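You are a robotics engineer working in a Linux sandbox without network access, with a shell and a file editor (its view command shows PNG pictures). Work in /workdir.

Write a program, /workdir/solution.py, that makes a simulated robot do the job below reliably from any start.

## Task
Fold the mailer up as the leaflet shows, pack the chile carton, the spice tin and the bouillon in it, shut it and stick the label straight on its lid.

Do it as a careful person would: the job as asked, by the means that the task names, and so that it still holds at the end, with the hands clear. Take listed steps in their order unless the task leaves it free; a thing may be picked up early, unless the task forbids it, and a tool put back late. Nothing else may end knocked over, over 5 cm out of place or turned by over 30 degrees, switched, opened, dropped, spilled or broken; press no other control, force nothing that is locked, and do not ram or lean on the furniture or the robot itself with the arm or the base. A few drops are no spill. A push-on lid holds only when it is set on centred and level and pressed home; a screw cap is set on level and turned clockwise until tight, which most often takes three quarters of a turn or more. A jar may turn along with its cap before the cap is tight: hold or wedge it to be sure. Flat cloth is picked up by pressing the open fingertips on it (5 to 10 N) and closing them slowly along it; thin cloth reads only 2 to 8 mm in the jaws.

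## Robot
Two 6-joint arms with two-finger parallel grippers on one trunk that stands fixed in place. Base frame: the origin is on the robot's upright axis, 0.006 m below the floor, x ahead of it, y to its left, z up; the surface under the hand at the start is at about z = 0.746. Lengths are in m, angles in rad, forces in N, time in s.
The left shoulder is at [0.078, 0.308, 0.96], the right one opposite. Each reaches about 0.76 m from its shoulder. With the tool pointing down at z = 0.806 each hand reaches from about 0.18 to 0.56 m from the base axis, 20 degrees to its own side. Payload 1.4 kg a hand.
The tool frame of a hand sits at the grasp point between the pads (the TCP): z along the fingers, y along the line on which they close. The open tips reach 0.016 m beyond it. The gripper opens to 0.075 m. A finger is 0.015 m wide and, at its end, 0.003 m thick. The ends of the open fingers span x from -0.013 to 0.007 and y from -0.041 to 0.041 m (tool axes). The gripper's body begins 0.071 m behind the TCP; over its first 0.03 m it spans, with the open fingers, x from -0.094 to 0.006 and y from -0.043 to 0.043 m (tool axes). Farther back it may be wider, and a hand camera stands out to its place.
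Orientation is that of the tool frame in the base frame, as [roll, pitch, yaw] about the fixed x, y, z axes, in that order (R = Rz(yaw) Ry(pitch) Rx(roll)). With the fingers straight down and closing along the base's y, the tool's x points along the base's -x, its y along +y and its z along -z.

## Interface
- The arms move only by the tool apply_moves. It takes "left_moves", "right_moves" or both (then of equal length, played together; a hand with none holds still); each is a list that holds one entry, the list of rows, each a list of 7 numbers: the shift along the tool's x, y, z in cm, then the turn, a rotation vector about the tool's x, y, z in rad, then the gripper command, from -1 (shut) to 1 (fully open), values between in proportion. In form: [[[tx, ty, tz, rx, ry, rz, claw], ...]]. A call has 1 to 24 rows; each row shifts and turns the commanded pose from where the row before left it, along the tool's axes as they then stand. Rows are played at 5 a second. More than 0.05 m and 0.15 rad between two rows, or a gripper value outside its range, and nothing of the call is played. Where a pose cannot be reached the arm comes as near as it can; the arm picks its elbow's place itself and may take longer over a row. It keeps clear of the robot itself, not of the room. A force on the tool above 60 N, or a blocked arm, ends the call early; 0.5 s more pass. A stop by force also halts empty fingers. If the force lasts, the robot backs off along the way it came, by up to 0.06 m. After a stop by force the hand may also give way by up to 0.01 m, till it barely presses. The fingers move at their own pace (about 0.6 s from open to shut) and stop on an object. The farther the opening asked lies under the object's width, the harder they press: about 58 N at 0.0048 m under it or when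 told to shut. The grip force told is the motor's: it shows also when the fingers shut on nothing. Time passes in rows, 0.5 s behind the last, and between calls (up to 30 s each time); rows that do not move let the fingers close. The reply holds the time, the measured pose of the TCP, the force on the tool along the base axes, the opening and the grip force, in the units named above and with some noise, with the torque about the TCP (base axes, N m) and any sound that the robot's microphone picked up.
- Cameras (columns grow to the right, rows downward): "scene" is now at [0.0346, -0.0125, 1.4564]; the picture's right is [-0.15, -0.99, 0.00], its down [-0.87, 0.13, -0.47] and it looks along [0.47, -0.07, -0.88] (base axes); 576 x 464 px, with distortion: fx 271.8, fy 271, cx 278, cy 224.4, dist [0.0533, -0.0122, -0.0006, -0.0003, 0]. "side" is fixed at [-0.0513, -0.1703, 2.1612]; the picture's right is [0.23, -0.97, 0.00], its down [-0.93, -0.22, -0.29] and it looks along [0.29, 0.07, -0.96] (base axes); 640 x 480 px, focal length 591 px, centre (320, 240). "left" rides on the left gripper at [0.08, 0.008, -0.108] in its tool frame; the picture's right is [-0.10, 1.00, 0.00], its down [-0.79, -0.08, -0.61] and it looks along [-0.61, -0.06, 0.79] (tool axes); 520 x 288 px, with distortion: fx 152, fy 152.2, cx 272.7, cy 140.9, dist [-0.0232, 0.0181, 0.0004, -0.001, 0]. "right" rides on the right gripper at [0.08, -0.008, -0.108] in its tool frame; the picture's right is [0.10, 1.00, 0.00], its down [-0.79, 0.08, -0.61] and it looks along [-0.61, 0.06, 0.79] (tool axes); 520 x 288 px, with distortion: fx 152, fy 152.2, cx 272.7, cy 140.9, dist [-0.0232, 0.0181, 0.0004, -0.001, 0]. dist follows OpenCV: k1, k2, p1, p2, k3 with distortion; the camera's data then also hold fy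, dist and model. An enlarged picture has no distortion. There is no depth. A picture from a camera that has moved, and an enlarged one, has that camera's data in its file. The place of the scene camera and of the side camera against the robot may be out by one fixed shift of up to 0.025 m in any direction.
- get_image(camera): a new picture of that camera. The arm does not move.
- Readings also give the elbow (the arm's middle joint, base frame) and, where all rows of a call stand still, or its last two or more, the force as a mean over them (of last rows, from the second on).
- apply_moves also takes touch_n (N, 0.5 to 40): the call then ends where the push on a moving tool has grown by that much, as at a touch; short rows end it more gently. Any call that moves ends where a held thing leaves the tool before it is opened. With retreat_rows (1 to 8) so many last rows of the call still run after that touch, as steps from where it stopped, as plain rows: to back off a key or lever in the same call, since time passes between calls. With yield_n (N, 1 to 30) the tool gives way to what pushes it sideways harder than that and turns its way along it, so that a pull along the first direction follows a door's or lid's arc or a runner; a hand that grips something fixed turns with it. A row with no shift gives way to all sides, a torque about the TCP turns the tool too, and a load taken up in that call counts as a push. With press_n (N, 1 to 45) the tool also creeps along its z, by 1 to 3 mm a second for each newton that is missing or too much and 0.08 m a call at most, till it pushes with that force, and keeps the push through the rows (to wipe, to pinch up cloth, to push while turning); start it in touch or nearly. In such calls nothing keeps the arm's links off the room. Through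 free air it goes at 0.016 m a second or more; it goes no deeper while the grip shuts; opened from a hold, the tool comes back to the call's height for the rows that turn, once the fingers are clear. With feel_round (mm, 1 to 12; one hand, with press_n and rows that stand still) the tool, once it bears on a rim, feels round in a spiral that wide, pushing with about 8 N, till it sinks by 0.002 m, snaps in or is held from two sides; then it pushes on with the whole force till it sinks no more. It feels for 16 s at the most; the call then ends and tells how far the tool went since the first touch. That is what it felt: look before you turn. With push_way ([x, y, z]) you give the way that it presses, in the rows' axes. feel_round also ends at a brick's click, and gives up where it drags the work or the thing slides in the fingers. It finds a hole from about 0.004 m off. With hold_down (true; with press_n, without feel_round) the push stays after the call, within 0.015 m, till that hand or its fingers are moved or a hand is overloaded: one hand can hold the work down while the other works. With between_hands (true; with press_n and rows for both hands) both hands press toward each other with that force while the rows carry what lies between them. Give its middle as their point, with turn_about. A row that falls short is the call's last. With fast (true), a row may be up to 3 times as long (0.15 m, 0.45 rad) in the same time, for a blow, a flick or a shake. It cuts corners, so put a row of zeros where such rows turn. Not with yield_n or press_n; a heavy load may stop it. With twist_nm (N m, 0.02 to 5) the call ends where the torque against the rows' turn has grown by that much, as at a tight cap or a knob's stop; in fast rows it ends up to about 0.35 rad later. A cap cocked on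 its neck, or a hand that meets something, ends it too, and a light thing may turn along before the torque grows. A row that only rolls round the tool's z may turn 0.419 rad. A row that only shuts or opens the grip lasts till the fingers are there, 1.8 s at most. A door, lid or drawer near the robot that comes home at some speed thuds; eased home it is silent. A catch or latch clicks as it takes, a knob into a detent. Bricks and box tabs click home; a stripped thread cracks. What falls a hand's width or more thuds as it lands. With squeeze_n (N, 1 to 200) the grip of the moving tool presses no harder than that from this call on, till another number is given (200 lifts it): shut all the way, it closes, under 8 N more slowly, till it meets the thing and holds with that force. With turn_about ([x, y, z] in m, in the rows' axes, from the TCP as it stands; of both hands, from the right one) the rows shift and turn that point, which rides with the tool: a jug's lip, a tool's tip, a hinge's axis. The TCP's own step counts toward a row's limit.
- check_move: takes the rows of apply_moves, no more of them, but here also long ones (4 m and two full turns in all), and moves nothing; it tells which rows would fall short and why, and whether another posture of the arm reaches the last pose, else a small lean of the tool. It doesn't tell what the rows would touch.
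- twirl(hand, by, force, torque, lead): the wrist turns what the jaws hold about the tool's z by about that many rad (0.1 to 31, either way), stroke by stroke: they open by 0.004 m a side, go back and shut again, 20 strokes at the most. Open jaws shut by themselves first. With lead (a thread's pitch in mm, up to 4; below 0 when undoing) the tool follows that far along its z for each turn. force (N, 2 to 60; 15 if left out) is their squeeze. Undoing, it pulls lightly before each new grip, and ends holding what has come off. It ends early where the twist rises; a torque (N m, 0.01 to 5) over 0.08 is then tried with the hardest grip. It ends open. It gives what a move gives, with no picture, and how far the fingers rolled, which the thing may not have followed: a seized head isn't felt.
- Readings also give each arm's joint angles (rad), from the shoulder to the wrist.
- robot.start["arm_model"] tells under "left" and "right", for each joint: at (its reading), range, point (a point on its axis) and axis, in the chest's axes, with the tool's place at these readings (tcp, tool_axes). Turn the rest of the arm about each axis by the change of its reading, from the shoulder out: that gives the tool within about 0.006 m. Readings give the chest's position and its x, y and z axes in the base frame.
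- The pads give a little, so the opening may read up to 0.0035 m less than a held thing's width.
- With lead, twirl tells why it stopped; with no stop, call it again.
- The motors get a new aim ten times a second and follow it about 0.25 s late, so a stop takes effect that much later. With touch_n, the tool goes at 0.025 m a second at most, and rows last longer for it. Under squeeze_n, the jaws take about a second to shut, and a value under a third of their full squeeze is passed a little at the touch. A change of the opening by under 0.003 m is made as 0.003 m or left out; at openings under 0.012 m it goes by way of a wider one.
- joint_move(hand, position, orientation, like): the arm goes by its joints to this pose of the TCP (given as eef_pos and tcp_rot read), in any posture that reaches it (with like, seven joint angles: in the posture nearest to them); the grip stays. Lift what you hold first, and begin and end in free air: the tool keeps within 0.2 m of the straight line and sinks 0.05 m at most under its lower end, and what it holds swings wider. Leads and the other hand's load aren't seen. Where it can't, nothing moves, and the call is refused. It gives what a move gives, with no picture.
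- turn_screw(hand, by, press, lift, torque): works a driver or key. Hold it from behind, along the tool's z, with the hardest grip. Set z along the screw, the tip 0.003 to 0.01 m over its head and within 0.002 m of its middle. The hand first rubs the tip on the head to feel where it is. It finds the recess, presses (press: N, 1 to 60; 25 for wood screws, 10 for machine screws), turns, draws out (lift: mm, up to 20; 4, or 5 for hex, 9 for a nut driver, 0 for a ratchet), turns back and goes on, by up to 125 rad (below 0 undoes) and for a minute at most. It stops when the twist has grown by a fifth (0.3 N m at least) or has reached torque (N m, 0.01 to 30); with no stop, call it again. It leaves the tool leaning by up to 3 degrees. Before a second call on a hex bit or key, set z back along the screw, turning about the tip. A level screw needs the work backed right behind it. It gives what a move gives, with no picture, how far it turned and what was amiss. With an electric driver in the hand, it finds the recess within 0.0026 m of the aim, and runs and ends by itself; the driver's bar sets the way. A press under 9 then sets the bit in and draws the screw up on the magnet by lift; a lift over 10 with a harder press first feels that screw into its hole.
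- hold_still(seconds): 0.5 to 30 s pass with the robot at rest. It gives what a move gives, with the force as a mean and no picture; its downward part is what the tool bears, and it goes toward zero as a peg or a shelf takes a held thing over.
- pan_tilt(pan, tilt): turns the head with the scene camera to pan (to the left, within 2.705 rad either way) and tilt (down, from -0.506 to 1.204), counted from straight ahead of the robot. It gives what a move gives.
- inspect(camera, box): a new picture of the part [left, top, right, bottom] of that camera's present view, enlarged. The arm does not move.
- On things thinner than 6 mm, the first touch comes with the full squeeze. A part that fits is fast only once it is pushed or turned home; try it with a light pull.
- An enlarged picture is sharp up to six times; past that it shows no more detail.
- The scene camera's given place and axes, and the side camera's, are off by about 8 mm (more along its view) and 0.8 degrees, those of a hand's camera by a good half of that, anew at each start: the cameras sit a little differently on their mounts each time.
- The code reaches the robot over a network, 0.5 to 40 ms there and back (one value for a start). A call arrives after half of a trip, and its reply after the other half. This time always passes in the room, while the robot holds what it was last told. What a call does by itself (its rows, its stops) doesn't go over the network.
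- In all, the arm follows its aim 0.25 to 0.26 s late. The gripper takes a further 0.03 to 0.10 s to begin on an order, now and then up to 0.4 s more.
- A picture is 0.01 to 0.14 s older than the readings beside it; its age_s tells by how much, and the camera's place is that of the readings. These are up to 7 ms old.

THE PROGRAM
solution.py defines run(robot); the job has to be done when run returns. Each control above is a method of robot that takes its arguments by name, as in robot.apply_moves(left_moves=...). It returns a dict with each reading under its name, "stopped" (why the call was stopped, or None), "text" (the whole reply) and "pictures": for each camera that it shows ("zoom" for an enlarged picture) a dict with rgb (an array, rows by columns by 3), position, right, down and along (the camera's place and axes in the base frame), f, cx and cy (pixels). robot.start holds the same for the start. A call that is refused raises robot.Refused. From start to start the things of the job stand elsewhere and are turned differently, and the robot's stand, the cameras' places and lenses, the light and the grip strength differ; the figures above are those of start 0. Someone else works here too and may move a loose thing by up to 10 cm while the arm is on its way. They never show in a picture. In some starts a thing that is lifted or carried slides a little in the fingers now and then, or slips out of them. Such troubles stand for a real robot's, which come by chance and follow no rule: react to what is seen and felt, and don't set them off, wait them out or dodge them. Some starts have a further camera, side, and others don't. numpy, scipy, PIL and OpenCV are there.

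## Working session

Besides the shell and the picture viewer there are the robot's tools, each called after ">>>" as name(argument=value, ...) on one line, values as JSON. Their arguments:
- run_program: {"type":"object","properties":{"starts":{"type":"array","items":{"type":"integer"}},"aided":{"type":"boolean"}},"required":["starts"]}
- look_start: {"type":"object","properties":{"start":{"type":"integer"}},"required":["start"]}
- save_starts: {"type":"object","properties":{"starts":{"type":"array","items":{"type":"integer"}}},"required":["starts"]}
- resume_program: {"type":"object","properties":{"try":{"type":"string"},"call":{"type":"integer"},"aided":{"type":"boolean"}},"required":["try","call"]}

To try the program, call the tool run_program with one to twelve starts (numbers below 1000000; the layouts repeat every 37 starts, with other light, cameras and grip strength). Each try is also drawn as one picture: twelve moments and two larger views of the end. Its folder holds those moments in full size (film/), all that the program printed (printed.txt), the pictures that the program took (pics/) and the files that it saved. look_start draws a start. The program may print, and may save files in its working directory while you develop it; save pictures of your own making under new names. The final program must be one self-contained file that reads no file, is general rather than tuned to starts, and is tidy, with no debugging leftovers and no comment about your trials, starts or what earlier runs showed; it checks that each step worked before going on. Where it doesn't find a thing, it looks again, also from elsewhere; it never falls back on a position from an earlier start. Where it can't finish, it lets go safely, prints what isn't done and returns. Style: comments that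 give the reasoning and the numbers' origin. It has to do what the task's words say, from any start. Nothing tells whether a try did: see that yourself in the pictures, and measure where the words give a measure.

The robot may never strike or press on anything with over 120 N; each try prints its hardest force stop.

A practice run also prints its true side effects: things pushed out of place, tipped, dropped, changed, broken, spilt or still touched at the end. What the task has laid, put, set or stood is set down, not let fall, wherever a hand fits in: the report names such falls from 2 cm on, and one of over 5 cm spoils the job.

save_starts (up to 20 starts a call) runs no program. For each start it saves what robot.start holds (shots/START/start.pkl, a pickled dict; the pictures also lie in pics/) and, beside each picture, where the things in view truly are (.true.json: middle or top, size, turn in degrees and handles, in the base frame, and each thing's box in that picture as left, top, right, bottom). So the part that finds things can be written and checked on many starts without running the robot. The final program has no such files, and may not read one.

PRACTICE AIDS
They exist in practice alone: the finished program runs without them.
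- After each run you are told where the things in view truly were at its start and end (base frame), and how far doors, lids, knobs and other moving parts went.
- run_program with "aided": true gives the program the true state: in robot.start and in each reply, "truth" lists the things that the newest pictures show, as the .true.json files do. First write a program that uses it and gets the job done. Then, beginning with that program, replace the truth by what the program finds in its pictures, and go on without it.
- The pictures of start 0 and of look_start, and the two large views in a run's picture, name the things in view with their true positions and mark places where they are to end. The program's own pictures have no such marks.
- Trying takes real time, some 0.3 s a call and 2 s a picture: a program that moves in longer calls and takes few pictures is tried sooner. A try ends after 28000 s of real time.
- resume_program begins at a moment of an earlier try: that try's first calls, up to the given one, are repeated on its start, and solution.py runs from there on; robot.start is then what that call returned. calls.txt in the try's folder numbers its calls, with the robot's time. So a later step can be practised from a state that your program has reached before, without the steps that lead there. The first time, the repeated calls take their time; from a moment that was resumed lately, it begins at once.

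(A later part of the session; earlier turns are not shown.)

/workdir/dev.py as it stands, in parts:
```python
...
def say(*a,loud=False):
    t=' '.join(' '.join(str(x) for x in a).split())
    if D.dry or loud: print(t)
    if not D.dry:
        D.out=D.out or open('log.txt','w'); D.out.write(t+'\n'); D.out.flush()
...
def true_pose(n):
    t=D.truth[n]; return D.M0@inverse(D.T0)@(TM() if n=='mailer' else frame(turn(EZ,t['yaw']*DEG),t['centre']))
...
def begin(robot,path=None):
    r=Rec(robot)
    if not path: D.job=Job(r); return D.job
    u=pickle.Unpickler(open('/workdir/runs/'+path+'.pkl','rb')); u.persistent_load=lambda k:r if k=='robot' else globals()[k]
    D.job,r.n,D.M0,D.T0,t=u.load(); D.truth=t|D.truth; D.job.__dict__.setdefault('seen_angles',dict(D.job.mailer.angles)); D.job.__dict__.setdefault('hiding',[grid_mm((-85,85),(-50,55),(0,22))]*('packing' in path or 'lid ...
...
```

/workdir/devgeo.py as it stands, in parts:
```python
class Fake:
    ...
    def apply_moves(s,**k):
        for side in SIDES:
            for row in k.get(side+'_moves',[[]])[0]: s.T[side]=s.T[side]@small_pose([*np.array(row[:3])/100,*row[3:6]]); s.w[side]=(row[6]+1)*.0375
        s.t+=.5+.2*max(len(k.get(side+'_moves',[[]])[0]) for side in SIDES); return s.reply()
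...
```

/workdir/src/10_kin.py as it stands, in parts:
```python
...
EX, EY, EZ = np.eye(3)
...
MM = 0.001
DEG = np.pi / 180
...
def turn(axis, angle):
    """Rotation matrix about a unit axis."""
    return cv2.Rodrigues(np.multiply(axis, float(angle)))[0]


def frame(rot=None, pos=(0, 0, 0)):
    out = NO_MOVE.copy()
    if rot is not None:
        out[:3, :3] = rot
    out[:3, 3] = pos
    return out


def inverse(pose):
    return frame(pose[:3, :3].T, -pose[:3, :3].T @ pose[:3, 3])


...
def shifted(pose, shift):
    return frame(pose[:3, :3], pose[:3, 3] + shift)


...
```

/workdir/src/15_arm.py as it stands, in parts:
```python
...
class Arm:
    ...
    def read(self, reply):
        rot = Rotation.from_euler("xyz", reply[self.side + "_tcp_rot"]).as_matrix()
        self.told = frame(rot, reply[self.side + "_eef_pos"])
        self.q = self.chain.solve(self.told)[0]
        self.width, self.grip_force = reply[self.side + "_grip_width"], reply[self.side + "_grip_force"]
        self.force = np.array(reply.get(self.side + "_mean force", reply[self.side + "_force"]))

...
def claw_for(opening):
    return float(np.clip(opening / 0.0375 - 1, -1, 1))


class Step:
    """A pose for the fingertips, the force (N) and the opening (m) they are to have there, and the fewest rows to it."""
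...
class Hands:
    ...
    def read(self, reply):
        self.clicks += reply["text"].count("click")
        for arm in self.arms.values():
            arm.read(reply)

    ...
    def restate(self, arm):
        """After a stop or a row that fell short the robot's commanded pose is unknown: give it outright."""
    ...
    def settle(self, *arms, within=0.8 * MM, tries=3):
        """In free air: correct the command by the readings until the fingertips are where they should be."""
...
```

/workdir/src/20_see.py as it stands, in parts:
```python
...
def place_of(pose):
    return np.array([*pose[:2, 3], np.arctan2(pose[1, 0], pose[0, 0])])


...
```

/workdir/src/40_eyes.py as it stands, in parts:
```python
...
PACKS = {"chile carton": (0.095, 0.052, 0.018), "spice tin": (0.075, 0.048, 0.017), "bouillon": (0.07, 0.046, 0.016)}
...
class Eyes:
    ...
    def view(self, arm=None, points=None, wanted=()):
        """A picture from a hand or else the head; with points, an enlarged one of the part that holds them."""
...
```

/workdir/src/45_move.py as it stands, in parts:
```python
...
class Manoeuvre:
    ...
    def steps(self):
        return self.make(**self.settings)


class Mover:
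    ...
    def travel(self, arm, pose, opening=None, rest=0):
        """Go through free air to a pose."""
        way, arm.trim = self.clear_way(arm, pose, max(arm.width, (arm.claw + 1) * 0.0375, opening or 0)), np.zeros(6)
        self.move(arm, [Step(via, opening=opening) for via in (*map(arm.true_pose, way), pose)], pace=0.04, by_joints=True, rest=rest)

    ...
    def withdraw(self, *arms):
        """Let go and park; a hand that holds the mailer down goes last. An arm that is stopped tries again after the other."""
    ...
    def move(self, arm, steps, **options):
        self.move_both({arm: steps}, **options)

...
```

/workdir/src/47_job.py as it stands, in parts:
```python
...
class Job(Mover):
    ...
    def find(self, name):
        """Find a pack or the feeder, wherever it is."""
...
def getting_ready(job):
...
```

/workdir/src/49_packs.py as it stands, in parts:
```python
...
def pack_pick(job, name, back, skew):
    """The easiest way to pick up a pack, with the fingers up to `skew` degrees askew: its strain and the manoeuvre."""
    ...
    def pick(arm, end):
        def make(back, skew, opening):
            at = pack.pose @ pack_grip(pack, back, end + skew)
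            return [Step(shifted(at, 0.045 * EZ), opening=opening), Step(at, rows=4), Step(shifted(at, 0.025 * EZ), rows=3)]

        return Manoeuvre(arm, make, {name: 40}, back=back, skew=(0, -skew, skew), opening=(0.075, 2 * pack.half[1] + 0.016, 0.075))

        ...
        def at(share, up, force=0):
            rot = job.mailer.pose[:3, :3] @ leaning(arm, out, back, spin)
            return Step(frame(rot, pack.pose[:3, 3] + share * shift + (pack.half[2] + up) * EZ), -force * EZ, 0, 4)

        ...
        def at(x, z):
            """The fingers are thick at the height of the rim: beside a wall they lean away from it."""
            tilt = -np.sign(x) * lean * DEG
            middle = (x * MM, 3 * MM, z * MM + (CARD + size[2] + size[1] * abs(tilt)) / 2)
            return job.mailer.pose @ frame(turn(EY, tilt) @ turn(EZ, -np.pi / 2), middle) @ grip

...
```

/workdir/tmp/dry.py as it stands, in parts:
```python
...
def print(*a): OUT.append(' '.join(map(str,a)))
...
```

```bash
cd /workdir && ls -t exp | head -8; ls -d runs/091*; d=$(ls -d runs/091* | head -1); sed -n '/^def run(robot)/,$p' $d/solution.py | tail -32; tail -25 $d/printed.txt | cut -c1-170
```

```text
fw3.py
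grip2.py
feed.py
grip.py
full.py
pr2.py
h1.py
pl.py
runs/091_start35
runs/091_start4
runs/091_start68
        for f in fs: f(job); checkpoint(f.__name__)
    except Exception: say('FAIL',repr(sys.exc_info()[1]),*[f'{f.name}:{f.lineno}' for f in traceback.extract_tb(sys.exc_info()[2]) if f.name[0] not in '_<'][-5:])
    try: snap()
    except Exception: pass
    print(' '*3000)
def sync(j):
    j.mailer.pose=true_pose('mailer'); j.mailer.angles|={k:D.truth['mailer '+k]['now'] for k in SHORT if 'mailer '+k in D.truth}; j.seen_angles=dict(j.mailer.angles)
def jump(robot,path,n):
    j=begin(robot,path); j.hands.robot.n=n; j.hands.robot.note(robot.start); j.hands.read(robot.start)
    for a in (j.left,j.right): a.claw=claw_for(a.width); j.hands.restate(a)
    for c in (None,j.left,j.right): j.eyes.view(c)
    sync(j)
    for k in PACKS: j.room.things[k]=Block(true_pose(k),PACKS[k])
    if j.work_place is None: j.work_place=j.mailer.pose
    return j
def A(k): return D.truth['mailer '+k]['now']
def run(robot):
    j=begin(robot); r=j.hands.robot
    def st(a): return f"{a.width*1000:.1f}/{r.last[a.side+'_grip_force']:.0f}"+('CRACK' if 'crack' in r.last['text'] else '')+('S' if r.last['stopped'] else '')
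    def op(a,w,rows,**k):
        a.claw=claw_for(w*MM); j.hands.play({a:[[0.0]*6+[a.claw]]*rows},**k); return st(a)
    getting_ready(j)
    for name in ('chile carton','bouillon'):
        j.find(name); s,pick=pack_pick(j,name,(15,-30,45),1); W=PACKS[name][1]*1000
        if s>25: continue
        a=pick.arm; above,at,lifted=pick.steps()
        j.travel(a,above.pose,above.opening,rest=2); j.move(a,[Step(shifted(at.pose,0.02*EZ),rows=2)]); j.hands.settle(a,within=2*MM); j.move(a,[at])
        out=[]
        for d in (-.5,0,.5,.5,1,1,1,1.5,1.5,1.5,2,2,2,2.5,2.5,3,3):
            op(a,W+14,3); op(a,W-d+6,3,squeeze_n=200); out.append(f"{d}>"+op(a,W-d+1,8,squeeze_n=3))
            if 'CRACK' in out[-1]: break
        op(a,75,5); say(name,a.side,*out,loud=True); j.withdraw(a)
chile carton left -0.5>51.9/0 0>53.9/0 0.5>51.5/2 0.5>53.5/0 1>51.7/1 1>52.8/0 1>51.3/3 1.5>52.1/0 1.5>52.1/0 1.5>52.1/0 2>50.4/6 2>50.4/6 2>50.4/5 2.5>50.4/5 2.5>50.6/4 
bouillon right -0.5>47.1/0 0>48.0/0 0.5>47.1/0 0.5>47.1/0 1>45.1/6 1>45.5/2 1>45.3/4 1.5>46.2/0 1.5>45.1/5 1.5>45.1/6 2>44.9/9 2>44.9/10 2>45.1/7 2.5>44.9/9 2.5>44.9/10 3
```

```bash
cd /workdir && for s in 44 49 51 52 53 55 56 57 58 68 100; do echo -n "$s: "; grep "picked_up" runs/093_start$s/log.txt | awk '{n=$1; if($1=="!!"){printf "STOP ";next}; w=""; for(i=1;i<=NF;i++) if($i ~ /^w[0-9]/) w=$i; if(w!="" && w!=last){ if(n-ln>8) printf "| "; printf "%s ", substr(w,2); ln=n}; last=w}'; echo; done
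```

```text
44: | 51.6/2 51.3/4 | 48.0/7 | 51.3/3 51.3/4 | 47.7/11 | 57.3/2 51.9/2 45.3/5 
49: | 51.7/10 51.7/6 | 47.7/11 | 47.7/13 47.7/14 | 51.7/10 51.7/6 | 47.7/11 | 46.0/4 46.0/3 46.0/4 
51: | 50.8/5 50.8/4 | 51.3/2 STOP 50.8/4 | 47.9/12 STOP | 51.4/3 51.3/2 45.1/5 45.1/6 45.1/5 
52: | 51.6/8 51.6/6 51.8/6 | 47.6/11 | 45.6/6 45.8/5 
53: | 47.8/11 47.8/12 | 51.6/3 | 47.8/15 47.8/14 | 45.6/4 45.6/3 
55: | 51.7/4 | 47.9/7 STOP | 47.7/12 | 51.2/7 STOP 
56: | 47.9/11 | 54.7/2 51.8/7 51.8/6 | 47.9/12 | 45.4/8 45.7/6 | 47.9/2 STOP STOP 44.3/50 44.3/51 
57: | 50.8/6 | 47.9/11 47.9/12 
58: | 51.5/4 51.5/3 | 47.7/8 | 51.5/3 | 47.7/12 47.7/13 | 52.4/3 52.4/2 51.7/3 50.9/2 50.2/3 50.2/2 49.7/2 49.7/2 45.5/2 
68: | 47.9/12 47.9/11 | 50.8/4 50.8/5 | 47.9/11 47.9/12 | 45.9/6 45.9/5 45.5/3 | 45.2/4 
100: | 50.8/5 | 47.9/12 | 51.5/2 50.5/6 50.5/7 | 47.9/12 47.9/11 | 46.2/3 45.9/4 
```

```bash
cd /workdir && cat > exp/grip3.py <<'EOF'
def run(robot):
    j=begin(robot); r=j.hands.robot
    def st(a): return f"{a.width*1000:.1f}/{r.last[a.side+'_grip_force']:.0f}"+('CRACK' if 'crack' in r.last['text'] else '')+('S' if r.last['stopped'] else '')
    def op(a,w,rows,**k):
        a.claw=claw_for(w*MM); j.hands.read(r.apply_moves(**{a.side+'_moves':[[[0.0]*6+[a.claw]]*rows]},**k)); return st(a)
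    getting_ready(j)
    for name in ('chile carton','bouillon'):
        j.find(name); s,pick=pack_pick(j,name,(25,-30,45),1); W=PACKS[name][1]*1000
        if s>25: continue
        a=pick.arm; above,at,lifted=pick.steps()
        j.travel(a,above.pose,above.opening,rest=2); j.move(a,[Step(shifted(at.pose,0.02*EZ),rows=2)]); j.hands.settle(a,within=2*MM); j.move(a,[at])
        out=[]; rel=None
        for sk,sq,d in [(0,4,1.2)]*3+[(0,5,1.2)]*3+[(0,4,1.8),(0,5,1.8)]+[(s*k,q,1.2) for k in (3,6,10) for s,q in ((1,4),(-1,5))]+[(0,5,2.4),(0,5,3)]:
            op(a,W+16,3)
            if sk:
                if rel is None: rel=inverse(true_pose(name))@a.goal
                j.move(a,[Step(true_pose(name)@frame(turn(EZ,sk*DEG))@rel,rows=3)])
            y0=place_of(true_pose(name))[2]
            op(a,W-d+(6 if sq==4 else 6.8),3,squeeze_n=200); o=op(a,W-d+(0.5 if sq==4 else 0),8,squeeze_n=sq)
            if sk: j.eyes.view(a); o+=f"({(place_of(true_pose(name))[2]-y0)/DEG:.0f})"
            out.append(f"{sk},{sq},{d}>"+o)
            if 'S' in o:
                op(a,W+16,3); j.hands.restate(j.left); j.hands.restate(j.right); j.move(a,[at])
            if 'CRACK' in o: break
        op(a,75,5); say(name,a.side,*out,loud=True); j.withdraw(a)
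EOF
./mk exp/grip3.py; grep -n "def true_pose" -A8 dev.py | head -20
```

```text
53:def true_pose(n):
54-    t=D.truth[n]; return D.M0@inverse(D.T0)@(TM() if n=='mailer' else frame(turn(EZ,t['yaw']*DEG),t['centre']))
55-def show(tag,arms):
56-    j=D.job; M=j.mailer.pose; f=lambda T:carry(inverse(M),T[:3,3])*1000; r=j.hands.robot
57-    say(r.n,tag,*[f"{a.side[0]}{ints(f(a.goal))} e{ints(f(a.pose)-f(a.goal))} f{ints(a.force@M[:3,:3])}"+(f" w{a.width*1000:.1f}/{r.last[a.side+'_grip_force']:.0f}" if a.width>.001 and r.last.get(a.side+'_grip_force',0)>1.5 else '') for a in arms],'|',tru())
58-def save_pic(rgb,name=None):
59-    im=np.ascontiguousarray(rgb); n=D.job.hands.robot.n; cv2.putText(im,str(n),(5,25),0,.8,(255,255,0),2); D.k+=1; Image.fromarray(im).save(name or f's{D.k:02d}.png')
60-def snap(arm=None,at=(0,20,30),w=260):
61-    j=D.job; v=j.eyes.view(arm,None if arm and w==260 else carry(j.mailer.pose,np.array(at)*MM)+w*MM*BALL); save_pic(np.uint8(np.clip(v.rgb*220,0,255)))
```

>>> run_program(starts=[4,35,68,55,44], aided=true)

```text
start 4: the program ran to its end; ended at 324 s after 239 calls; force stops 0; side effects: kit chiles broken; picture: runs/094_start4/film.png
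truly, at the start (base frame, m): mailer middle [0.448, -0.158, 0.737], turned -106.0 degrees; chile carton middle [0.517, 0.203, 0.744], turned -83.0 degrees; mailer inside top [0.452, -0.159, 0.738], turned -106.0 degrees; spice tin middle [0.409, 0.162, 0.744], turned -115.0 degrees; bouillon middle [0.311, -0.468, 0.743], turned -2.0 degrees; label middle [0.435, -0.486, 0.81], turned -89.0 degrees; mailer left front ear middle [0.391, -0.006, 0.737], turned to -0.0 degrees (shut 90.0, open 0.0); mailer front wall middle [0.354, -0.131, 0.737], turned to 0.0 degrees (shut 90.0, open 0.0); mailer right front ear middle [0.32, -0.256, 0.737], turned to -0.0 degrees (shut 90.0, open 0.0); mailer right inner wall middle [0.392, -0.354, 0.737], turned to 0.0 degrees (shut 90.0, open 0.0); mailer right wall top middle [0.402, -0.321, 0.737], turned to 0.0 degrees (shut 90.0, open 0.0); mailer right outer wall middle [0.411, -0.287, 0.737], turned to 0.0 degrees (shut 90.0, open 0.0); mailer left outer wall middle [0.485, -0.028, 0.737], turned to 0.0 degrees (shut 90.0, open 0.0); mailer left wall top middle [0.495, 0.006, 0.737], turned to 0.0 degrees (shut 90.0, open 0.0); mailer left inner wall middle [0.504, 0.039, 0.737], turned to 0.0 degrees (shut 90.0, open 0.0); label feeder middle [0.468, -0.485, 0.773], turned -89.0 degrees
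truly, at the end (base frame, m): mailer middle [0.448, -0.158, 0.737], turned -106.0 degrees; chile carton middle [0.514, 0.203, 0.744], turned -83.0 degrees; mailer inside top [0.452, -0.159, 0.738], turned -106.0 degrees; spice tin middle [0.409, 0.162, 0.744], turned -115.0 degrees; bouillon middle [0.309, -0.468, 0.743], turned -5.0 degrees; label middle [0.435, -0.486, 0.81], turned -89.0 degrees; mailer right inner wall middle [0.392, -0.354, 0.737], turned to 0.0 degrees (shut 90.0, open 0.0); mailer right front ear middle [0.32, -0.256, 0.737], turned to -0.0 degrees (shut 90.0, open 0.0); mailer right wall top middle [0.402, -0.321, 0.737], turned to 0.0 degrees (shut 90.0, open 0.0); mailer right outer wall middle [0.411, -0.287, 0.737], turned to 0.0 degrees (shut 90.0, open 0.0); label feeder middle [0.468, -0.485, 0.773], turned -89.0 degrees; mailer right back ear middle [0.506, -0.309, 0.737], turned to 0.0 degrees (shut 90.0, open 0.0); mailer front wall middle [0.354, -0.131, 0.737], turned to 0.0 degrees (shut 90.0, open 0.0); mailer back wall middle [0.543, -0.184, 0.737], turned to -0.0 degrees (shut 90.0, open 0.0); mailer right lid wing middle [0.605, -0.322, 0.737], turned to 0.0 degrees (shut 90.0, open 0.0); mailer left front ear middle [0.391, -0.006, 0.737], turned to -0.0 degrees (shut 90.0, open 0.0)
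truly, parts that move: mailer left front ear turns from 90 (shut) to 0 (open) degrees: -0 at the start, -0 to -0 on the way, -0 at the end; mailer front wall turns from 90 (shut) to 0 (open) degrees: 0 at the start, 0 to 0 on the way, 0 at the end; mailer right front ear turns from 90 (shut) to 0 (open) degrees: -0 at the start, -0 to -0 on the way, -0 at the end; mailer right inner wall turns from 90 (shut) to 0 (open) degrees: 0 at the start, 0 to 0 on the way, 0 at the end; mailer right wall top turns from 90 (shut) to 0 (open) degrees: 0 at the start, 0 to 0 on the way, 0 at the end; mailer right outer wall turns from 90 (shut) to 0 (open) degrees: 0 at the start, 0 to 0 on the way, 0 at the end; mailer left outer wall turns from 90 (shut) to 0 (open) degrees: 0 at the start, 0 to 0 on the way, 0 at the end; mailer left wall top turns from 90 (shut) to 0 (open) degrees: 0 at the start, 0 to 0 on the way, 0 at the end
chile carton left 0,4,1.2>50.7/6 0,4,1.2>51.3/2 0,4,1.2>51.0/4 0,5,1.2>50.3/8 0,5,1.2>49.9/7 0,5,1.2>51.2/2 0,4,1.8>50.1/6 0,5,1.8>49.6/8 3,4,1.2>51.2/3(0) -3,5,1.2>51.0/4(0) 6,4,1.2>51.9/5(1) -6,5,1.2>50.3/4CRACKS(-1)
bouillon right 0,4,1.2>45.0/6 0,4,1.2>45.4/3 0,4,1.2>45.1/4 0,5,1.2>45.1/5 0,5,1.2>44.1/8 0,5,1.2>43.9/9 0,4,1.8>44.5/4 0,5,1.8>43.7/9 3,4,1.2>44.9/7(1) -3,5,1.2>45.0/1(-1) 6,4,1.2>45.3/2S(0) -6,5,1.2>44.5/2(-1) 10,4,1.2>47.1/3(0) -10,5,1.2>45.7/4(-1) 0,5,2.4>45.4/4 0,5,3>44.9/8

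start 35: the program ran to its end; ended at 349 s after 254 calls; force stops 0; side effects: none; picture: runs/094_start35/film.png
truly, at the start (base frame, m): mailer middle [0.319, -0.077, 0.732], turned -129.0 degrees; chile carton middle [0.525, 0.228, 0.74], turned -115.0 degrees; mailer inside top [0.322, -0.079, 0.734], turned -129.0 degrees; spice tin middle [0.315, 0.189, 0.739], turned 25.0 degrees; bouillon middle [0.526, -0.418, 0.739], turned 47.0 degrees; label middle [0.338, -0.52, 0.806], turned -81.0 degrees; label feeder middle [0.371, -0.515, 0.768], turned -81.0 degrees; mailer front wall middle [0.243, -0.015, 0.732], turned to 0.0 degrees (shut 90.0, open 0.0); mailer left front ear middle [0.326, 0.085, 0.732], turned to -0.0 degrees (shut 90.0, open 0.0); mailer left outer wall middle [0.404, 0.028, 0.732], turned to 0.0 degrees (shut 90.0, open 0.0); mailer left wall top middle [0.426, 0.055, 0.732], turned to 0.0 degrees (shut 90.0, open 0.0); mailer left inner wall middle [0.448, 0.082, 0.732], turned to 0.0 degrees (shut 90.0, open 0.0); mailer right front ear middle [0.162, -0.117, 0.732], turned to -0.0 degrees (shut 90.0, open 0.0); mailer left back ear middle [0.476, -0.037, 0.732], turned to 0.0 degrees (shut 90.0, open 0.0); mailer back wall middle [0.395, -0.139, 0.732], turned to -0.0 degrees (shut 90.0, open 0.0); mailer right outer wall middle [0.234, -0.182, 0.732], turned to 0.0 degrees (shut 90.0, open 0.0)
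truly, at the end (base frame, m): mailer middle [0.319, -0.077, 0.732], turned -129.0 degrees; chile carton middle [0.523, 0.229, 0.74], turned -117.0 degrees; mailer inside top [0.322, -0.079, 0.734], turned -129.0 degrees; spice tin middle [0.315, 0.189, 0.739], turned 25.0 degrees; bouillon middle [0.524, -0.416, 0.739], turned 43.0 degrees; label middle [0.338, -0.52, 0.806], turned -81.0 degrees; mailer right lid wing middle [0.399, -0.29, 0.732], turned to 0.0 degrees (shut 90.0, open 0.0); mailer right back ear middle [0.312, -0.239, 0.732], turned to 0.0 degrees (shut 90.0, open 0.0); label feeder middle [0.371, -0.515, 0.768], turned -81.0 degrees; mailer right inner wall middle [0.19, -0.235, 0.732], turned to 0.0 degrees (shut 90.0, open 0.0); mailer right wall top middle [0.212, -0.209, 0.732], turned to 0.0 degrees (shut 90.0, open 0.0); mailer right outer wall middle [0.234, -0.182, 0.732], turned to 0.0 degrees (shut 90.0, open 0.0); mailer lid middle [0.47, -0.199, 0.732], turned to 0.0 degrees (shut 90.0, open 0.0); mailer back wall middle [0.395, -0.139, 0.732], turned to -0.0 degrees (shut 90.0, open 0.0); mailer tuck flap middle [0.542, -0.258, 0.732], turned to -0.0 degrees (shut 90.0, open 0.0); mailer left front ear middle [0.326, 0.085, 0.732], turned to -0.0 degrees (shut 90.0, open 0.0)
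truly, parts that move: mailer front wall turns from 90 (shut) to 0 (open) degrees: 0 at the start, 0 to 0 on the way, 0 at the end; mailer left front ear turns from 90 (shut) to 0 (open) degrees: -0 at the start, -0 to -0 on the way, -0 at the end; mailer left outer wall turns from 90 (shut) to 0 (open) degrees: 0 at the start, 0 to 0 on the way, 0 at the end; mailer left wall top turns from 90 (shut) to 0 (open) degrees: 0 at the start, 0 to 0 on the way, 0 at the end; mailer left inner wall turns from 90 (shut) to 0 (open) degrees: 0 at the start, 0 to 0 on the way, 0 at the end; mailer right front ear turns from 90 (shut) to 0 (open) degrees: -0 at the start, -0 to -0 on the way, -0 at the end; mailer left back ear turns from 90 (shut) to 0 (open) degrees: 0 at the start, 0 to 0 on the way, 0 at the end; mailer back wall turns from 90 (shut) to 0 (open) degrees: -0 at the start, -0 to -0 on the way, -0 at the end
chile carton left 0,4,1.2>51.5/2 0,4,1.2>51.0/3 0,4,1.2>51.5/2S 0,5,1.2>51.0/4 0,5,1.2>49.7/6 0,5,1.2>51.0/2 0,4,1.8>50.6/3 0,5,1.8>51.7/0 3,4,1.2>51.3/2(0) -3,5,1.2>51.0/4(0) 6,4,1.2>51.3/6(1) -6,5,1.2>51.3/6(-1) 10,4,1.2>51.7/6(3) -10,5,1.2>51.7/4(-4) 0,5,2.4>51.7/3 0,5,3>50.8/6
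bouillon right 0,4,1.2>45.1/7 0,4,1.2>45.5/2 0,4,1.2>44.9/7 0,5,1.2>46.2/0 0,5,1.2>45.1/5 0,5,1.2>45.1/5 0,4,1.8>45.1/5 0,5,1.8>43.8/0S 3,4,1.2>44.4/3(1) -3,5,1.2>44.0/7(-2) 6,4,1.2>45.5/1(2) -6,5,1.2>44.0/6(-5) 10,4,1.2>45.8/2(6) -10,5,1.2>44.0/8(-9) 0,5,2.4>42.9/13S 0,5,3>44.7/4

start 68: the program crashed; ended at 189 s after 143 calls; force stops 0; side effects: kit chiles broken; picture: runs/094_start68/film.png
truly, at the start (base frame, m): mailer middle [0.431, -0.006, 0.738], turned -78.0 degrees; chile carton middle [0.421, 0.431, 0.745], turned -58.0 degrees; mailer inside top [0.435, -0.005, 0.739], turned -78.0 degrees; spice tin middle [0.374, 0.313, 0.745], turned -20.0 degrees; bouillon middle [0.228, -0.37, 0.744], turned -90.0 degrees; label middle [0.389, -0.405, 0.811], turned -94.0 degrees; mailer left front ear middle [0.31, 0.102, 0.738], turned to -0.0 degrees (shut 90.0, open 0.0); mailer left outer wall middle [0.404, 0.126, 0.738], turned to 0.0 degrees (shut 90.0, open 0.0); mailer left wall top middle [0.397, 0.161, 0.738], turned to 0.0 degrees (shut 90.0, open 0.0); mailer left inner wall middle [0.39, 0.194, 0.738], turned to 0.0 degrees (shut 90.0, open 0.0); mailer front wall middle [0.335, -0.025, 0.738], turned to 0.0 degrees (shut 90.0, open 0.0); mailer right front ear middle [0.362, -0.152, 0.738], turned to -0.0 degrees (shut 90.0, open 0.0); mailer left back ear middle [0.5, 0.141, 0.738], turned to 0.0 degrees (shut 90.0, open 0.0); mailer right outer wall middle [0.458, -0.138, 0.738], turned to 0.0 degrees (shut 90.0, open 0.0); mailer back wall middle [0.527, 0.014, 0.738], turned to -0.0 degrees (shut 90.0, open 0.0); mailer right wall top middle [0.465, -0.172, 0.738], turned to 0.0 degrees (shut 90.0, open 0.0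)
truly, at the end (base frame, m): mailer middle [0.431, -0.006, 0.738], turned -78.0 degrees; chile carton middle [0.42, 0.431, 0.745], turned -58.0 degrees; mailer inside top [0.435, -0.005, 0.739], turned -78.0 degrees; spice tin middle [0.374, 0.313, 0.745], turned -20.0 degrees; bouillon middle [0.228, -0.37, 0.744], turned -90.0 degrees; label middle [0.389, -0.405, 0.811], turned -94.0 degrees; label feeder middle [0.422, -0.408, 0.774], turned -94.0 degrees; mailer right front ear middle [0.362, -0.152, 0.738], turned to -0.0 degrees (shut 90.0, open 0.0); mailer left inner wall middle [0.39, 0.194, 0.738], turned to 0.0 degrees (shut 90.0, open 0.0); mailer left wall top middle [0.397, 0.161, 0.738], turned to 0.0 degrees (shut 90.0, open 0.0); mailer right inner wall middle [0.472, -0.206, 0.738], turned to 0.0 degrees (shut 90.0, open 0.0); mailer right wall top middle [0.465, -0.172, 0.738], turned to 0.0 degrees (shut 90.0, open 0.0); mailer left outer wall middle [0.404, 0.126, 0.738], turned to 0.0 degrees (shut 90.0, open 0.0); mailer left front ear middle [0.31, 0.102, 0.738], turned to -0.0 degrees (shut 90.0, open 0.0); mailer right outer wall middle [0.458, -0.138, 0.738], turned to 0.0 degrees (shut 90.0, open 0.0); mailer left back ear middle [0.5, 0.141, 0.738], turned to 0.0 degrees (shut 90.0, open 0.0)
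truly, parts that move: mailer left front ear turns from 90 (shut) to 0 (open) degrees: -0 at the start, -0 to -0 on the way, -0 at the end; mailer left outer wall turns from 90 (shut) to 0 (open) degrees: 0 at the start, 0 to 0 on the way, 0 at the end; mailer left wall top turns from 90 (shut) to 0 (open) degrees: 0 at the start, 0 to 0 on the way, 0 at the end; mailer left inner wall turns from 90 (shut) to 0 (open) degrees: 0 at the start, 0 to 0 on the way, 0 at the end; mailer front wall turns from 90 (shut) to 0 (open) degrees: 0 at the start, 0 to 0 on the way, 0 at the end; mailer right front ear turns from 90 (shut) to 0 (open) degrees: -0 at the start, -0 to -0 on the way, -0 at the end; mailer left back ear turns from 90 (shut) to 0 (open) degrees: 0 at the start, 0 to 0 on the way, 0 at the end; mailer right outer wall turns from 90 (shut) to 0 (open) degrees: 0 at the start, 0 to 0 on the way, 0 at the end
chile carton left 0,4,1.2>50.8/5 0,4,1.2>50.8/5 0,4,1.2>51.2/3 0,5,1.2>50.8/4S 0,5,1.2>51.2/0CRACK
Traceback (most recent call last):
  File "solution.py", line 3003, in run
    j.travel(a,above.pose,above.opening,rest=2); j.move(a,[Step(shifted(at.pose,0.02*EZ),rows=2)]); j.hands.settle(a,within=2*MM); j.move(a,[at])
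                                                                                                                                   ~~~~~~^^^^^^^^
  File "solution.py", line 1259, in move
    self.move_both({arm: steps}, **options)
    ~~~~~~~~~~~~~~^^^^^^^^^^^^^^^^^^^^^^^^^
  File "solution.py", line 1256, in move_both
    raise Trouble(stopped)
<run_path>.Trouble: out of reach

start 55: the program ran to its end; ended at 355 s after 245 calls; force stops 0; side effects: none; picture: runs/094_start55/film.png
truly, at the start (base frame, m): mailer middle [0.347, -0.021, 0.737], turned -84.0 degrees; chile carton middle [0.549, 0.388, 0.745], turned -94.0 degrees; mailer inside top [0.351, -0.021, 0.739], turned -84.0 degrees; spice tin middle [0.448, 0.274, 0.744], turned -118.0 degrees; bouillon middle [0.464, -0.363, 0.744], turned 106.0 degrees; label middle [0.553, -0.284, 0.811], turned -57.0 degrees; mailer left outer wall middle [0.332, 0.113, 0.737], turned to 0.0 degrees (shut 90.0, open 0.0); mailer left wall top middle [0.329, 0.148, 0.737], turned to 0.0 degrees (shut 90.0, open 0.0); mailer left front ear middle [0.237, 0.097, 0.737], turned to -0.0 degrees (shut 90.0, open 0.0); mailer left inner wall middle [0.325, 0.182, 0.737], turned to 0.0 degrees (shut 90.0, open 0.0); mailer left back ear middle [0.429, 0.118, 0.737], turned to 0.0 degrees (shut 90.0, open 0.0); mailer right front ear middle [0.265, -0.161, 0.737], turned to -0.0 degrees (shut 90.0, open 0.0); mailer right outer wall middle [0.362, -0.156, 0.737], turned to 0.0 degrees (shut 90.0, open 0.0); mailer right wall top middle [0.366, -0.19, 0.737], turned to 0.0 degrees (shut 90.0, open 0.0); mailer front wall middle [0.25, -0.032, 0.737], turned to 0.0 degrees (shut 90.0, open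 0.0); mailer right inner wall middle [0.37, -0.224, 0.737], turned to 0.0 degrees (shut 90.0, open 0.0)
truly, at the end (base frame, m): mailer middle [0.347, -0.021, 0.737], turned -84.0 degrees; chile carton middle [0.633, 0.395, 0.745], turned -95.0 degrees; mailer inside top [0.351, -0.021, 0.739], turned -84.0 degrees; spice tin middle [0.448, 0.274, 0.744], turned -118.0 degrees; bouillon middle [0.459, -0.364, 0.744], turned 102.0 degrees; label middle [0.553, -0.284, 0.811], turned -57.0 degrees; mailer right inner wall middle [0.37, -0.224, 0.737], turned to 0.0 degrees (shut 90.0, open 0.0); mailer left inner wall middle [0.325, 0.182, 0.737], turned to 0.0 degrees (shut 90.0, open 0.0); mailer right wall top middle [0.366, -0.19, 0.737], turned to 0.0 degrees (shut 90.0, open 0.0); mailer right front ear middle [0.265, -0.161, 0.737], turned to -0.0 degrees (shut 90.0, open 0.0); mailer right outer wall middle [0.362, -0.156, 0.737], turned to 0.0 degrees (shut 90.0, open 0.0); mailer left wall top middle [0.329, 0.148, 0.737], turned to 0.0 degrees (shut 90.0, open 0.0); mailer left outer wall middle [0.332, 0.113, 0.737], turned to 0.0 degrees (shut 90.0, open 0.0); mailer left front ear middle [0.237, 0.097, 0.737], turned to -0.0 degrees (shut 90.0, open 0.0); mailer right back ear middle [0.458, -0.14, 0.737], turned to 0.0 degrees (shut 90.0, open 0.0); mailer left back ear middle [0.429, 0.118, 0.737], turned to 0.0 degrees (shut 90.0, open 0.0)
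truly, parts that move: mailer left outer wall turns from 90 (shut) to 0 (open) degrees: 0 at the start, 0 to 0 on the way, 0 at the end; mailer left wall top turns from 90 (shut) to 0 (open) degrees: 0 at the start, 0 to 0 on the way, 0 at the end; mailer left front ear turns from 90 (shut) to 0 (open) degrees: -0 at the start, -0 to -0 on the way, -0 at the end; mailer left inner wall turns from 90 (shut) to 0 (open) degrees: 0 at the start, 0 to 0 on the way, 0 at the end; mailer left back ear turns from 90 (shut) to 0 (open) degrees: 0 at the start, 0 to 0 on the way, 0 at the end; mailer right front ear turns from 90 (shut) to 0 (open) degrees: -0 at the start, -0 to -0 on the way, -0 at the end; mailer right outer wall turns from 90 (shut) to 0 (open) degrees: 0 at the start, 0 to 0 on the way, 0 at the end; mailer right wall top turns from 90 (shut) to 0 (open) degrees: 0 at the start, 0 to 0 on the way, 0 at the end
chile carton left 0,4,1.2>50.8/0 0,4,1.2>50.8/0 0,4,1.2>50.0/0 0,5,1.2>52.1/0 0,5,1.2>52.1/0 0,5,1.2>51.0/0 0,4,1.8>48.9/0 0,5,1.8>50.0/0 3,4,1.2>50.0/0(0) -3,5,1.2>51.0/0(0) 6,4,1.2>51.0/0(0) -6,5,1.2>52.1/0(0) 10,4,1.2>50.0/0(0) -10,5,1.2>51.9/0(0) 0,5,2.4>50.0/0 0,5,3>50.0/0
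bouillon right 0,4,1.2>45.4/9 0,4,1.2>45.6/6 0,4,1.2>43.9/48 0,5,1.2>45.8/4 0,5,1.2>45.6/6 0,5,1.2>45.6/5 0,4,1.8>43.9/50S 0,5,1.8>45.4/9 3,4,1.2>45.8/8(0) -3,5,1.2>46.2/8(-1) 6,4,1.2>47.3/5(1) -6,5,1.2>47.9/3(-2) 10,4,1.2>49.1/8(0) -10,5,1.2>48.9/9(-3) 0,5,2.4>49.1/7 0,5,3>49.3/5

start 44: the program ran to its end; ended at 233 s after 177 calls; force stops 0; side effects: kit chiles broken; kit cubes broken; picture: runs/094_start44/film.png
truly, at the start (base frame, m): mailer middle [0.356, -0.106, 0.733], turned -80.0 degrees; chile carton middle [0.309, 0.293, 0.74], turned 145.0 degrees; mailer inside top [0.36, -0.106, 0.734], turned -80.0 degrees; spice tin middle [0.391, 0.2, 0.74], turned -5.0 degrees; bouillon middle [0.332, -0.421, 0.739], turned -73.0 degrees; label middle [0.453, -0.48, 0.806], turned -96.0 degrees; mailer right front ear middle [0.282, -0.251, 0.733], turned to -0.0 degrees (shut 90.0, open 0.0); mailer right wall top middle [0.385, -0.274, 0.733], turned to 0.0 degrees (shut 90.0, open 0.0); mailer right outer wall middle [0.379, -0.239, 0.733], turned to 0.0 degrees (shut 90.0, open 0.0); mailer right inner wall middle [0.39, -0.307, 0.733], turned to 0.0 degrees (shut 90.0, open 0.0); mailer left front ear middle [0.238, 0.005, 0.733], turned to -0.0 degrees (shut 90.0, open 0.0); mailer left outer wall middle [0.333, 0.027, 0.733], turned to 0.0 degrees (shut 90.0, open 0.0); mailer left wall top middle [0.327, 0.061, 0.733], turned to 0.0 degrees (shut 90.0, open 0.0); mailer left inner wall middle [0.321, 0.095, 0.733], turned to 0.0 degrees (shut 90.0, open 0.0); mailer right back ear middle [0.473, -0.218, 0.733], turned to 0.0 degrees (shut 90.0, open 0.0); mailer front wall middle [0.259, -0.123, 0.733], turned to 0.0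 degrees (shut 90.0, open 0.0)
truly, at the end (base frame, m): mailer middle [0.356, -0.106, 0.733], turned -80.0 degrees; chile carton middle [0.309, 0.293, 0.74], turned 146.0 degrees; mailer inside top [0.36, -0.106, 0.734], turned -80.0 degrees; spice tin middle [0.391, 0.2, 0.74], turned -5.0 degrees; bouillon middle [0.332, -0.421, 0.739], turned -73.0 degrees; label middle [0.453, -0.48, 0.806], turned -96.0 degrees; mailer right inner wall middle [0.39, -0.307, 0.733], turned to 0.0 degrees (shut 90.0, open 0.0); mailer right front ear middle [0.282, -0.251, 0.733], turned to -0.0 degrees (shut 90.0, open 0.0); mailer right wall top middle [0.385, -0.274, 0.733], turned to 0.0 degrees (shut 90.0, open 0.0); mailer right outer wall middle [0.379, -0.239, 0.733], turned to 0.0 degrees (shut 90.0, open 0.0); label feeder middle [0.485, -0.483, 0.769], turned -96.0 degrees; mailer right back ear middle [0.473, -0.218, 0.733], turned to 0.0 degrees (shut 90.0, open 0.0); mailer front wall middle [0.259, -0.123, 0.733], turned to 0.0 degrees (shut 90.0, open 0.0); mailer left inner wall middle [0.321, 0.095, 0.733], turned to 0.0 degrees (shut 90.0, open 0.0); mailer left wall top middle [0.327, 0.061, 0.733], turned to 0.0 degrees (shut 90.0, open 0.0); mailer back wall middle [0.452, -0.09, 0.733], turned to -0.0 degrees (shut 90.0, open 0.0)
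truly, parts that move: mailer right front ear turns from 90 (shut) to 0 (open) degrees: -0 at the start, -0 to -0 on the way, -0 at the end; mailer right wall top turns from 90 (shut) to 0 (open) degrees: 0 at the start, 0 to 0 on the way, 0 at the end; mailer right outer wall turns from 90 (shut) to 0 (open) degrees: 0 at the start, 0 to 0 on the way, 0 at the end; mailer right inner wall turns from 90 (shut) to 0 (open) degrees: 0 at the start, 0 to 0 on the way, 0 at the end; mailer left front ear turns from 90 (shut) to 0 (open) degrees: -0 at the start, -0 to -0 on the way, -0 at the end; mailer left outer wall turns from 90 (shut) to 0 (open) degrees: 0 at the start, 0 to 0 on the way, 0 at the end; mailer left wall top turns from 90 (shut) to 0 (open) degrees: 0 at the start, 0 to 0 on the way, 0 at the end; mailer left inner wall turns from 90 (shut) to 0 (open) degrees: 0 at the start, 0 to 0 on the way, 0 at the end
chile carton left 0,4,1.2>52.5/0 0,4,1.2>51.3/4 0,4,1.2>51.6/2 0,5,1.2>50.7/10 0,5,1.2>50.7/9 0,5,1.2>50.7/9 0,4,1.8>51.3/4 0,5,1.8>50.4/10 3,4,1.2>51.3/0CRACK(0)
bouillon right 0,4,1.2>45.3/7 0,4,1.2>45.6/3 0,4,1.2>45.6/3 0,5,1.2>45.0/0CRACKS
```

```bash
cd /workdir; n=$(grep -n "w52.4/3" runs/093_start58/log.txt | head -1 | cut -d: -f1); sed -n "$((n-7)),$((n+16))p" runs/093_start58/log.txt | cut -c1-110; grep -B4 "w57.3/2" runs/093_start44/log.txt | cut -c1-110;  grep -B3 "w54.7/2" runs/093_start56/log.txt | cut -c1-110
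```

```text
497 insist l0,6,128 e3,1,0 f1,0,-1 |
502 recheck spice tin None True 0.91 err -3,-1,-1/-1
503 recheck bouillon None True 0.99 err -1,0,1/0
506 recheck bouillon right True 0.97 err 2,-2,1/1
507 picked_up r527,-120,25 e-1,-2,-1 f1,0,1 |
509 picked_up r527,-120,5 e-2,-2,-1 f0,-1,4 |
510 picked_up r527,-120,5 e1,0,-1 f0,-1,4 |
511 picked_up r527,-120,5 e0,-1,-1 f0,-1,5 w52.4/3 |
512 picked_up r527,-120,5 e0,-1,-1 f0,-1,5 w52.4/2 |
513 picked_up r527,-120,5 e1,0,-1 f1,-1,5 |
514 picked_up r527,-120,5 e0,-1,-1 f0,-1,5 w51.7/3 |
515 picked_up r527,-120,5 e0,-1,-1 f0,-1,5 w51.7/3 |
516 picked_up r527,-120,5 e0,-1,-1 f0,-1,4 |
517 picked_up r527,-120,5 e0,-1,-1 f0,-1,4 w50.9/2 |
518 picked_up r527,-120,5 e0,-1,-1 f0,-1,4 w50.9/2 |
519 picked_up r527,-120,5 e1,0,-1 f1,-1,5 |
520 picked_up r527,-120,5 e0,-1,-1 f1,-1,5 w50.2/3 | BOU275,-532,757/30/0
521 picked_up r527,-120,5 e0,-1,-1 f1,-1,5 w50.2/2 |
522 picked_up r527,-120,5 e1,0,-1 f1,-1,6 |
523 picked_up r527,-120,5 e0,-1,-1 f0,-1,5 w49.7/2 |
524 picked_up r527,-120,5 e0,-1,-1 f0,-1,4 |
525 picked_up r527,-120,5 e0,-1,-1 f0,-1,4 w49.7/2 |
526 picked_up r527,-120,30 e2,-1,1 f1,0,-2 w45.5/2 | BOU276,-532,773/26/1
528 put_in travel | BOU392,-61,831/-3/16
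512 recheck bouillon None True 0.95 err 2,2,1/0
514 recheck bouillon right None 0.93
515 picked_up r416,-83,25 e0,-2,-1 f0,0,1 |
519 picked_up r416,-83,5 e-1,-4,-1 f0,-1,3 |
520 picked_up r416,-83,5 e0,-2,-2 f0,0,3 w57.3/2 |
413 picked_up l-273,264,5 e-1,-7,5 f0,-6,6 |
414 picked_up l-273,264,5 e1,-4,5 f1,-4,6 |
415 picked_up l-273,264,5 e2,-3,5 f1,-1,5 | CAR648,299,741/41/0
416 picked_up l-273,264,5 e2,-3,5 f0,-7,6 w54.7/2 | CAR649,298,741/41/0
```

```bash
cd /workdir && python3 - <<'EOF'
import re,glob
for f in sorted(glob.glob('runs/093_start*/log.txt')):
    L=[l for l in open(f) if re.match(r'\d+ picked_up [lr]',l)]
    out=[];prev=None
    for l in L:
        m=re.match(r'(\d+) picked_up ([lr])(-?\d+),(-?\d+),(-?\d+) e(-?\d+),(-?\d+),(-?\d+) f(-?\d+),(-?\d+),(-?\d+)',l)
        v=[int(x) for x in m.groups()[2:]]
        if prev and 20<prev[2]<27 and v[2]<9: out.append(f"{m[2]}{prev[8]}>{v[8]}(e{v[5]})")
        prev=v
    print(f[9:17],*out)
EOF
```

```text
start100 l1>1(e2) l1>2(e-2) l1>1(e4) l1>10(e-2) l1>2(e9)
start44/ l1>1(e-2) l1>1(e-1) l1>2(e-3) l1>2(e-2) r1>3(e-1)
start49/ l1>1(e1) l1>2(e2) l1>1(e4) l1>4(e1) l1>3(e3) l1>2(e2)
start51/ l1>1(e-2) l1>1(e0) l1>4(e-2) r1>7(e-2)
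start52/ l1>1(e0) l1>1(e-1) r1>3(e-3)
start53/ l1>1(e0) l1>1(e1) l1>1(e5) r1>4(e-2)
start55/ l1>1(e1) l1>1(e-2) l1>1(e2) l1>1(e1) l1>1(e2) l1>1(e0) l1>1(e1) l1>1(e0) l1>1(e2) l1>1(e0)
start56/ l1>1(e-1) l1>6(e5) l1>1(e3) r1>1(e0) r1>10(e-2)
start57/ l1>1(e0) l1>1(e-2)
start58/ l1>1(e-1) l1>1(e-1) l1>1(e3) l1>3(e-2) r1>4(e-1)
start68/ l2>2(e-2) l1>1(e1) l1>4(e-2) r1>1(e0) r2>2(e0)
start70/ l1>1(e0) l1>1(e1) l1>1(e5)
```

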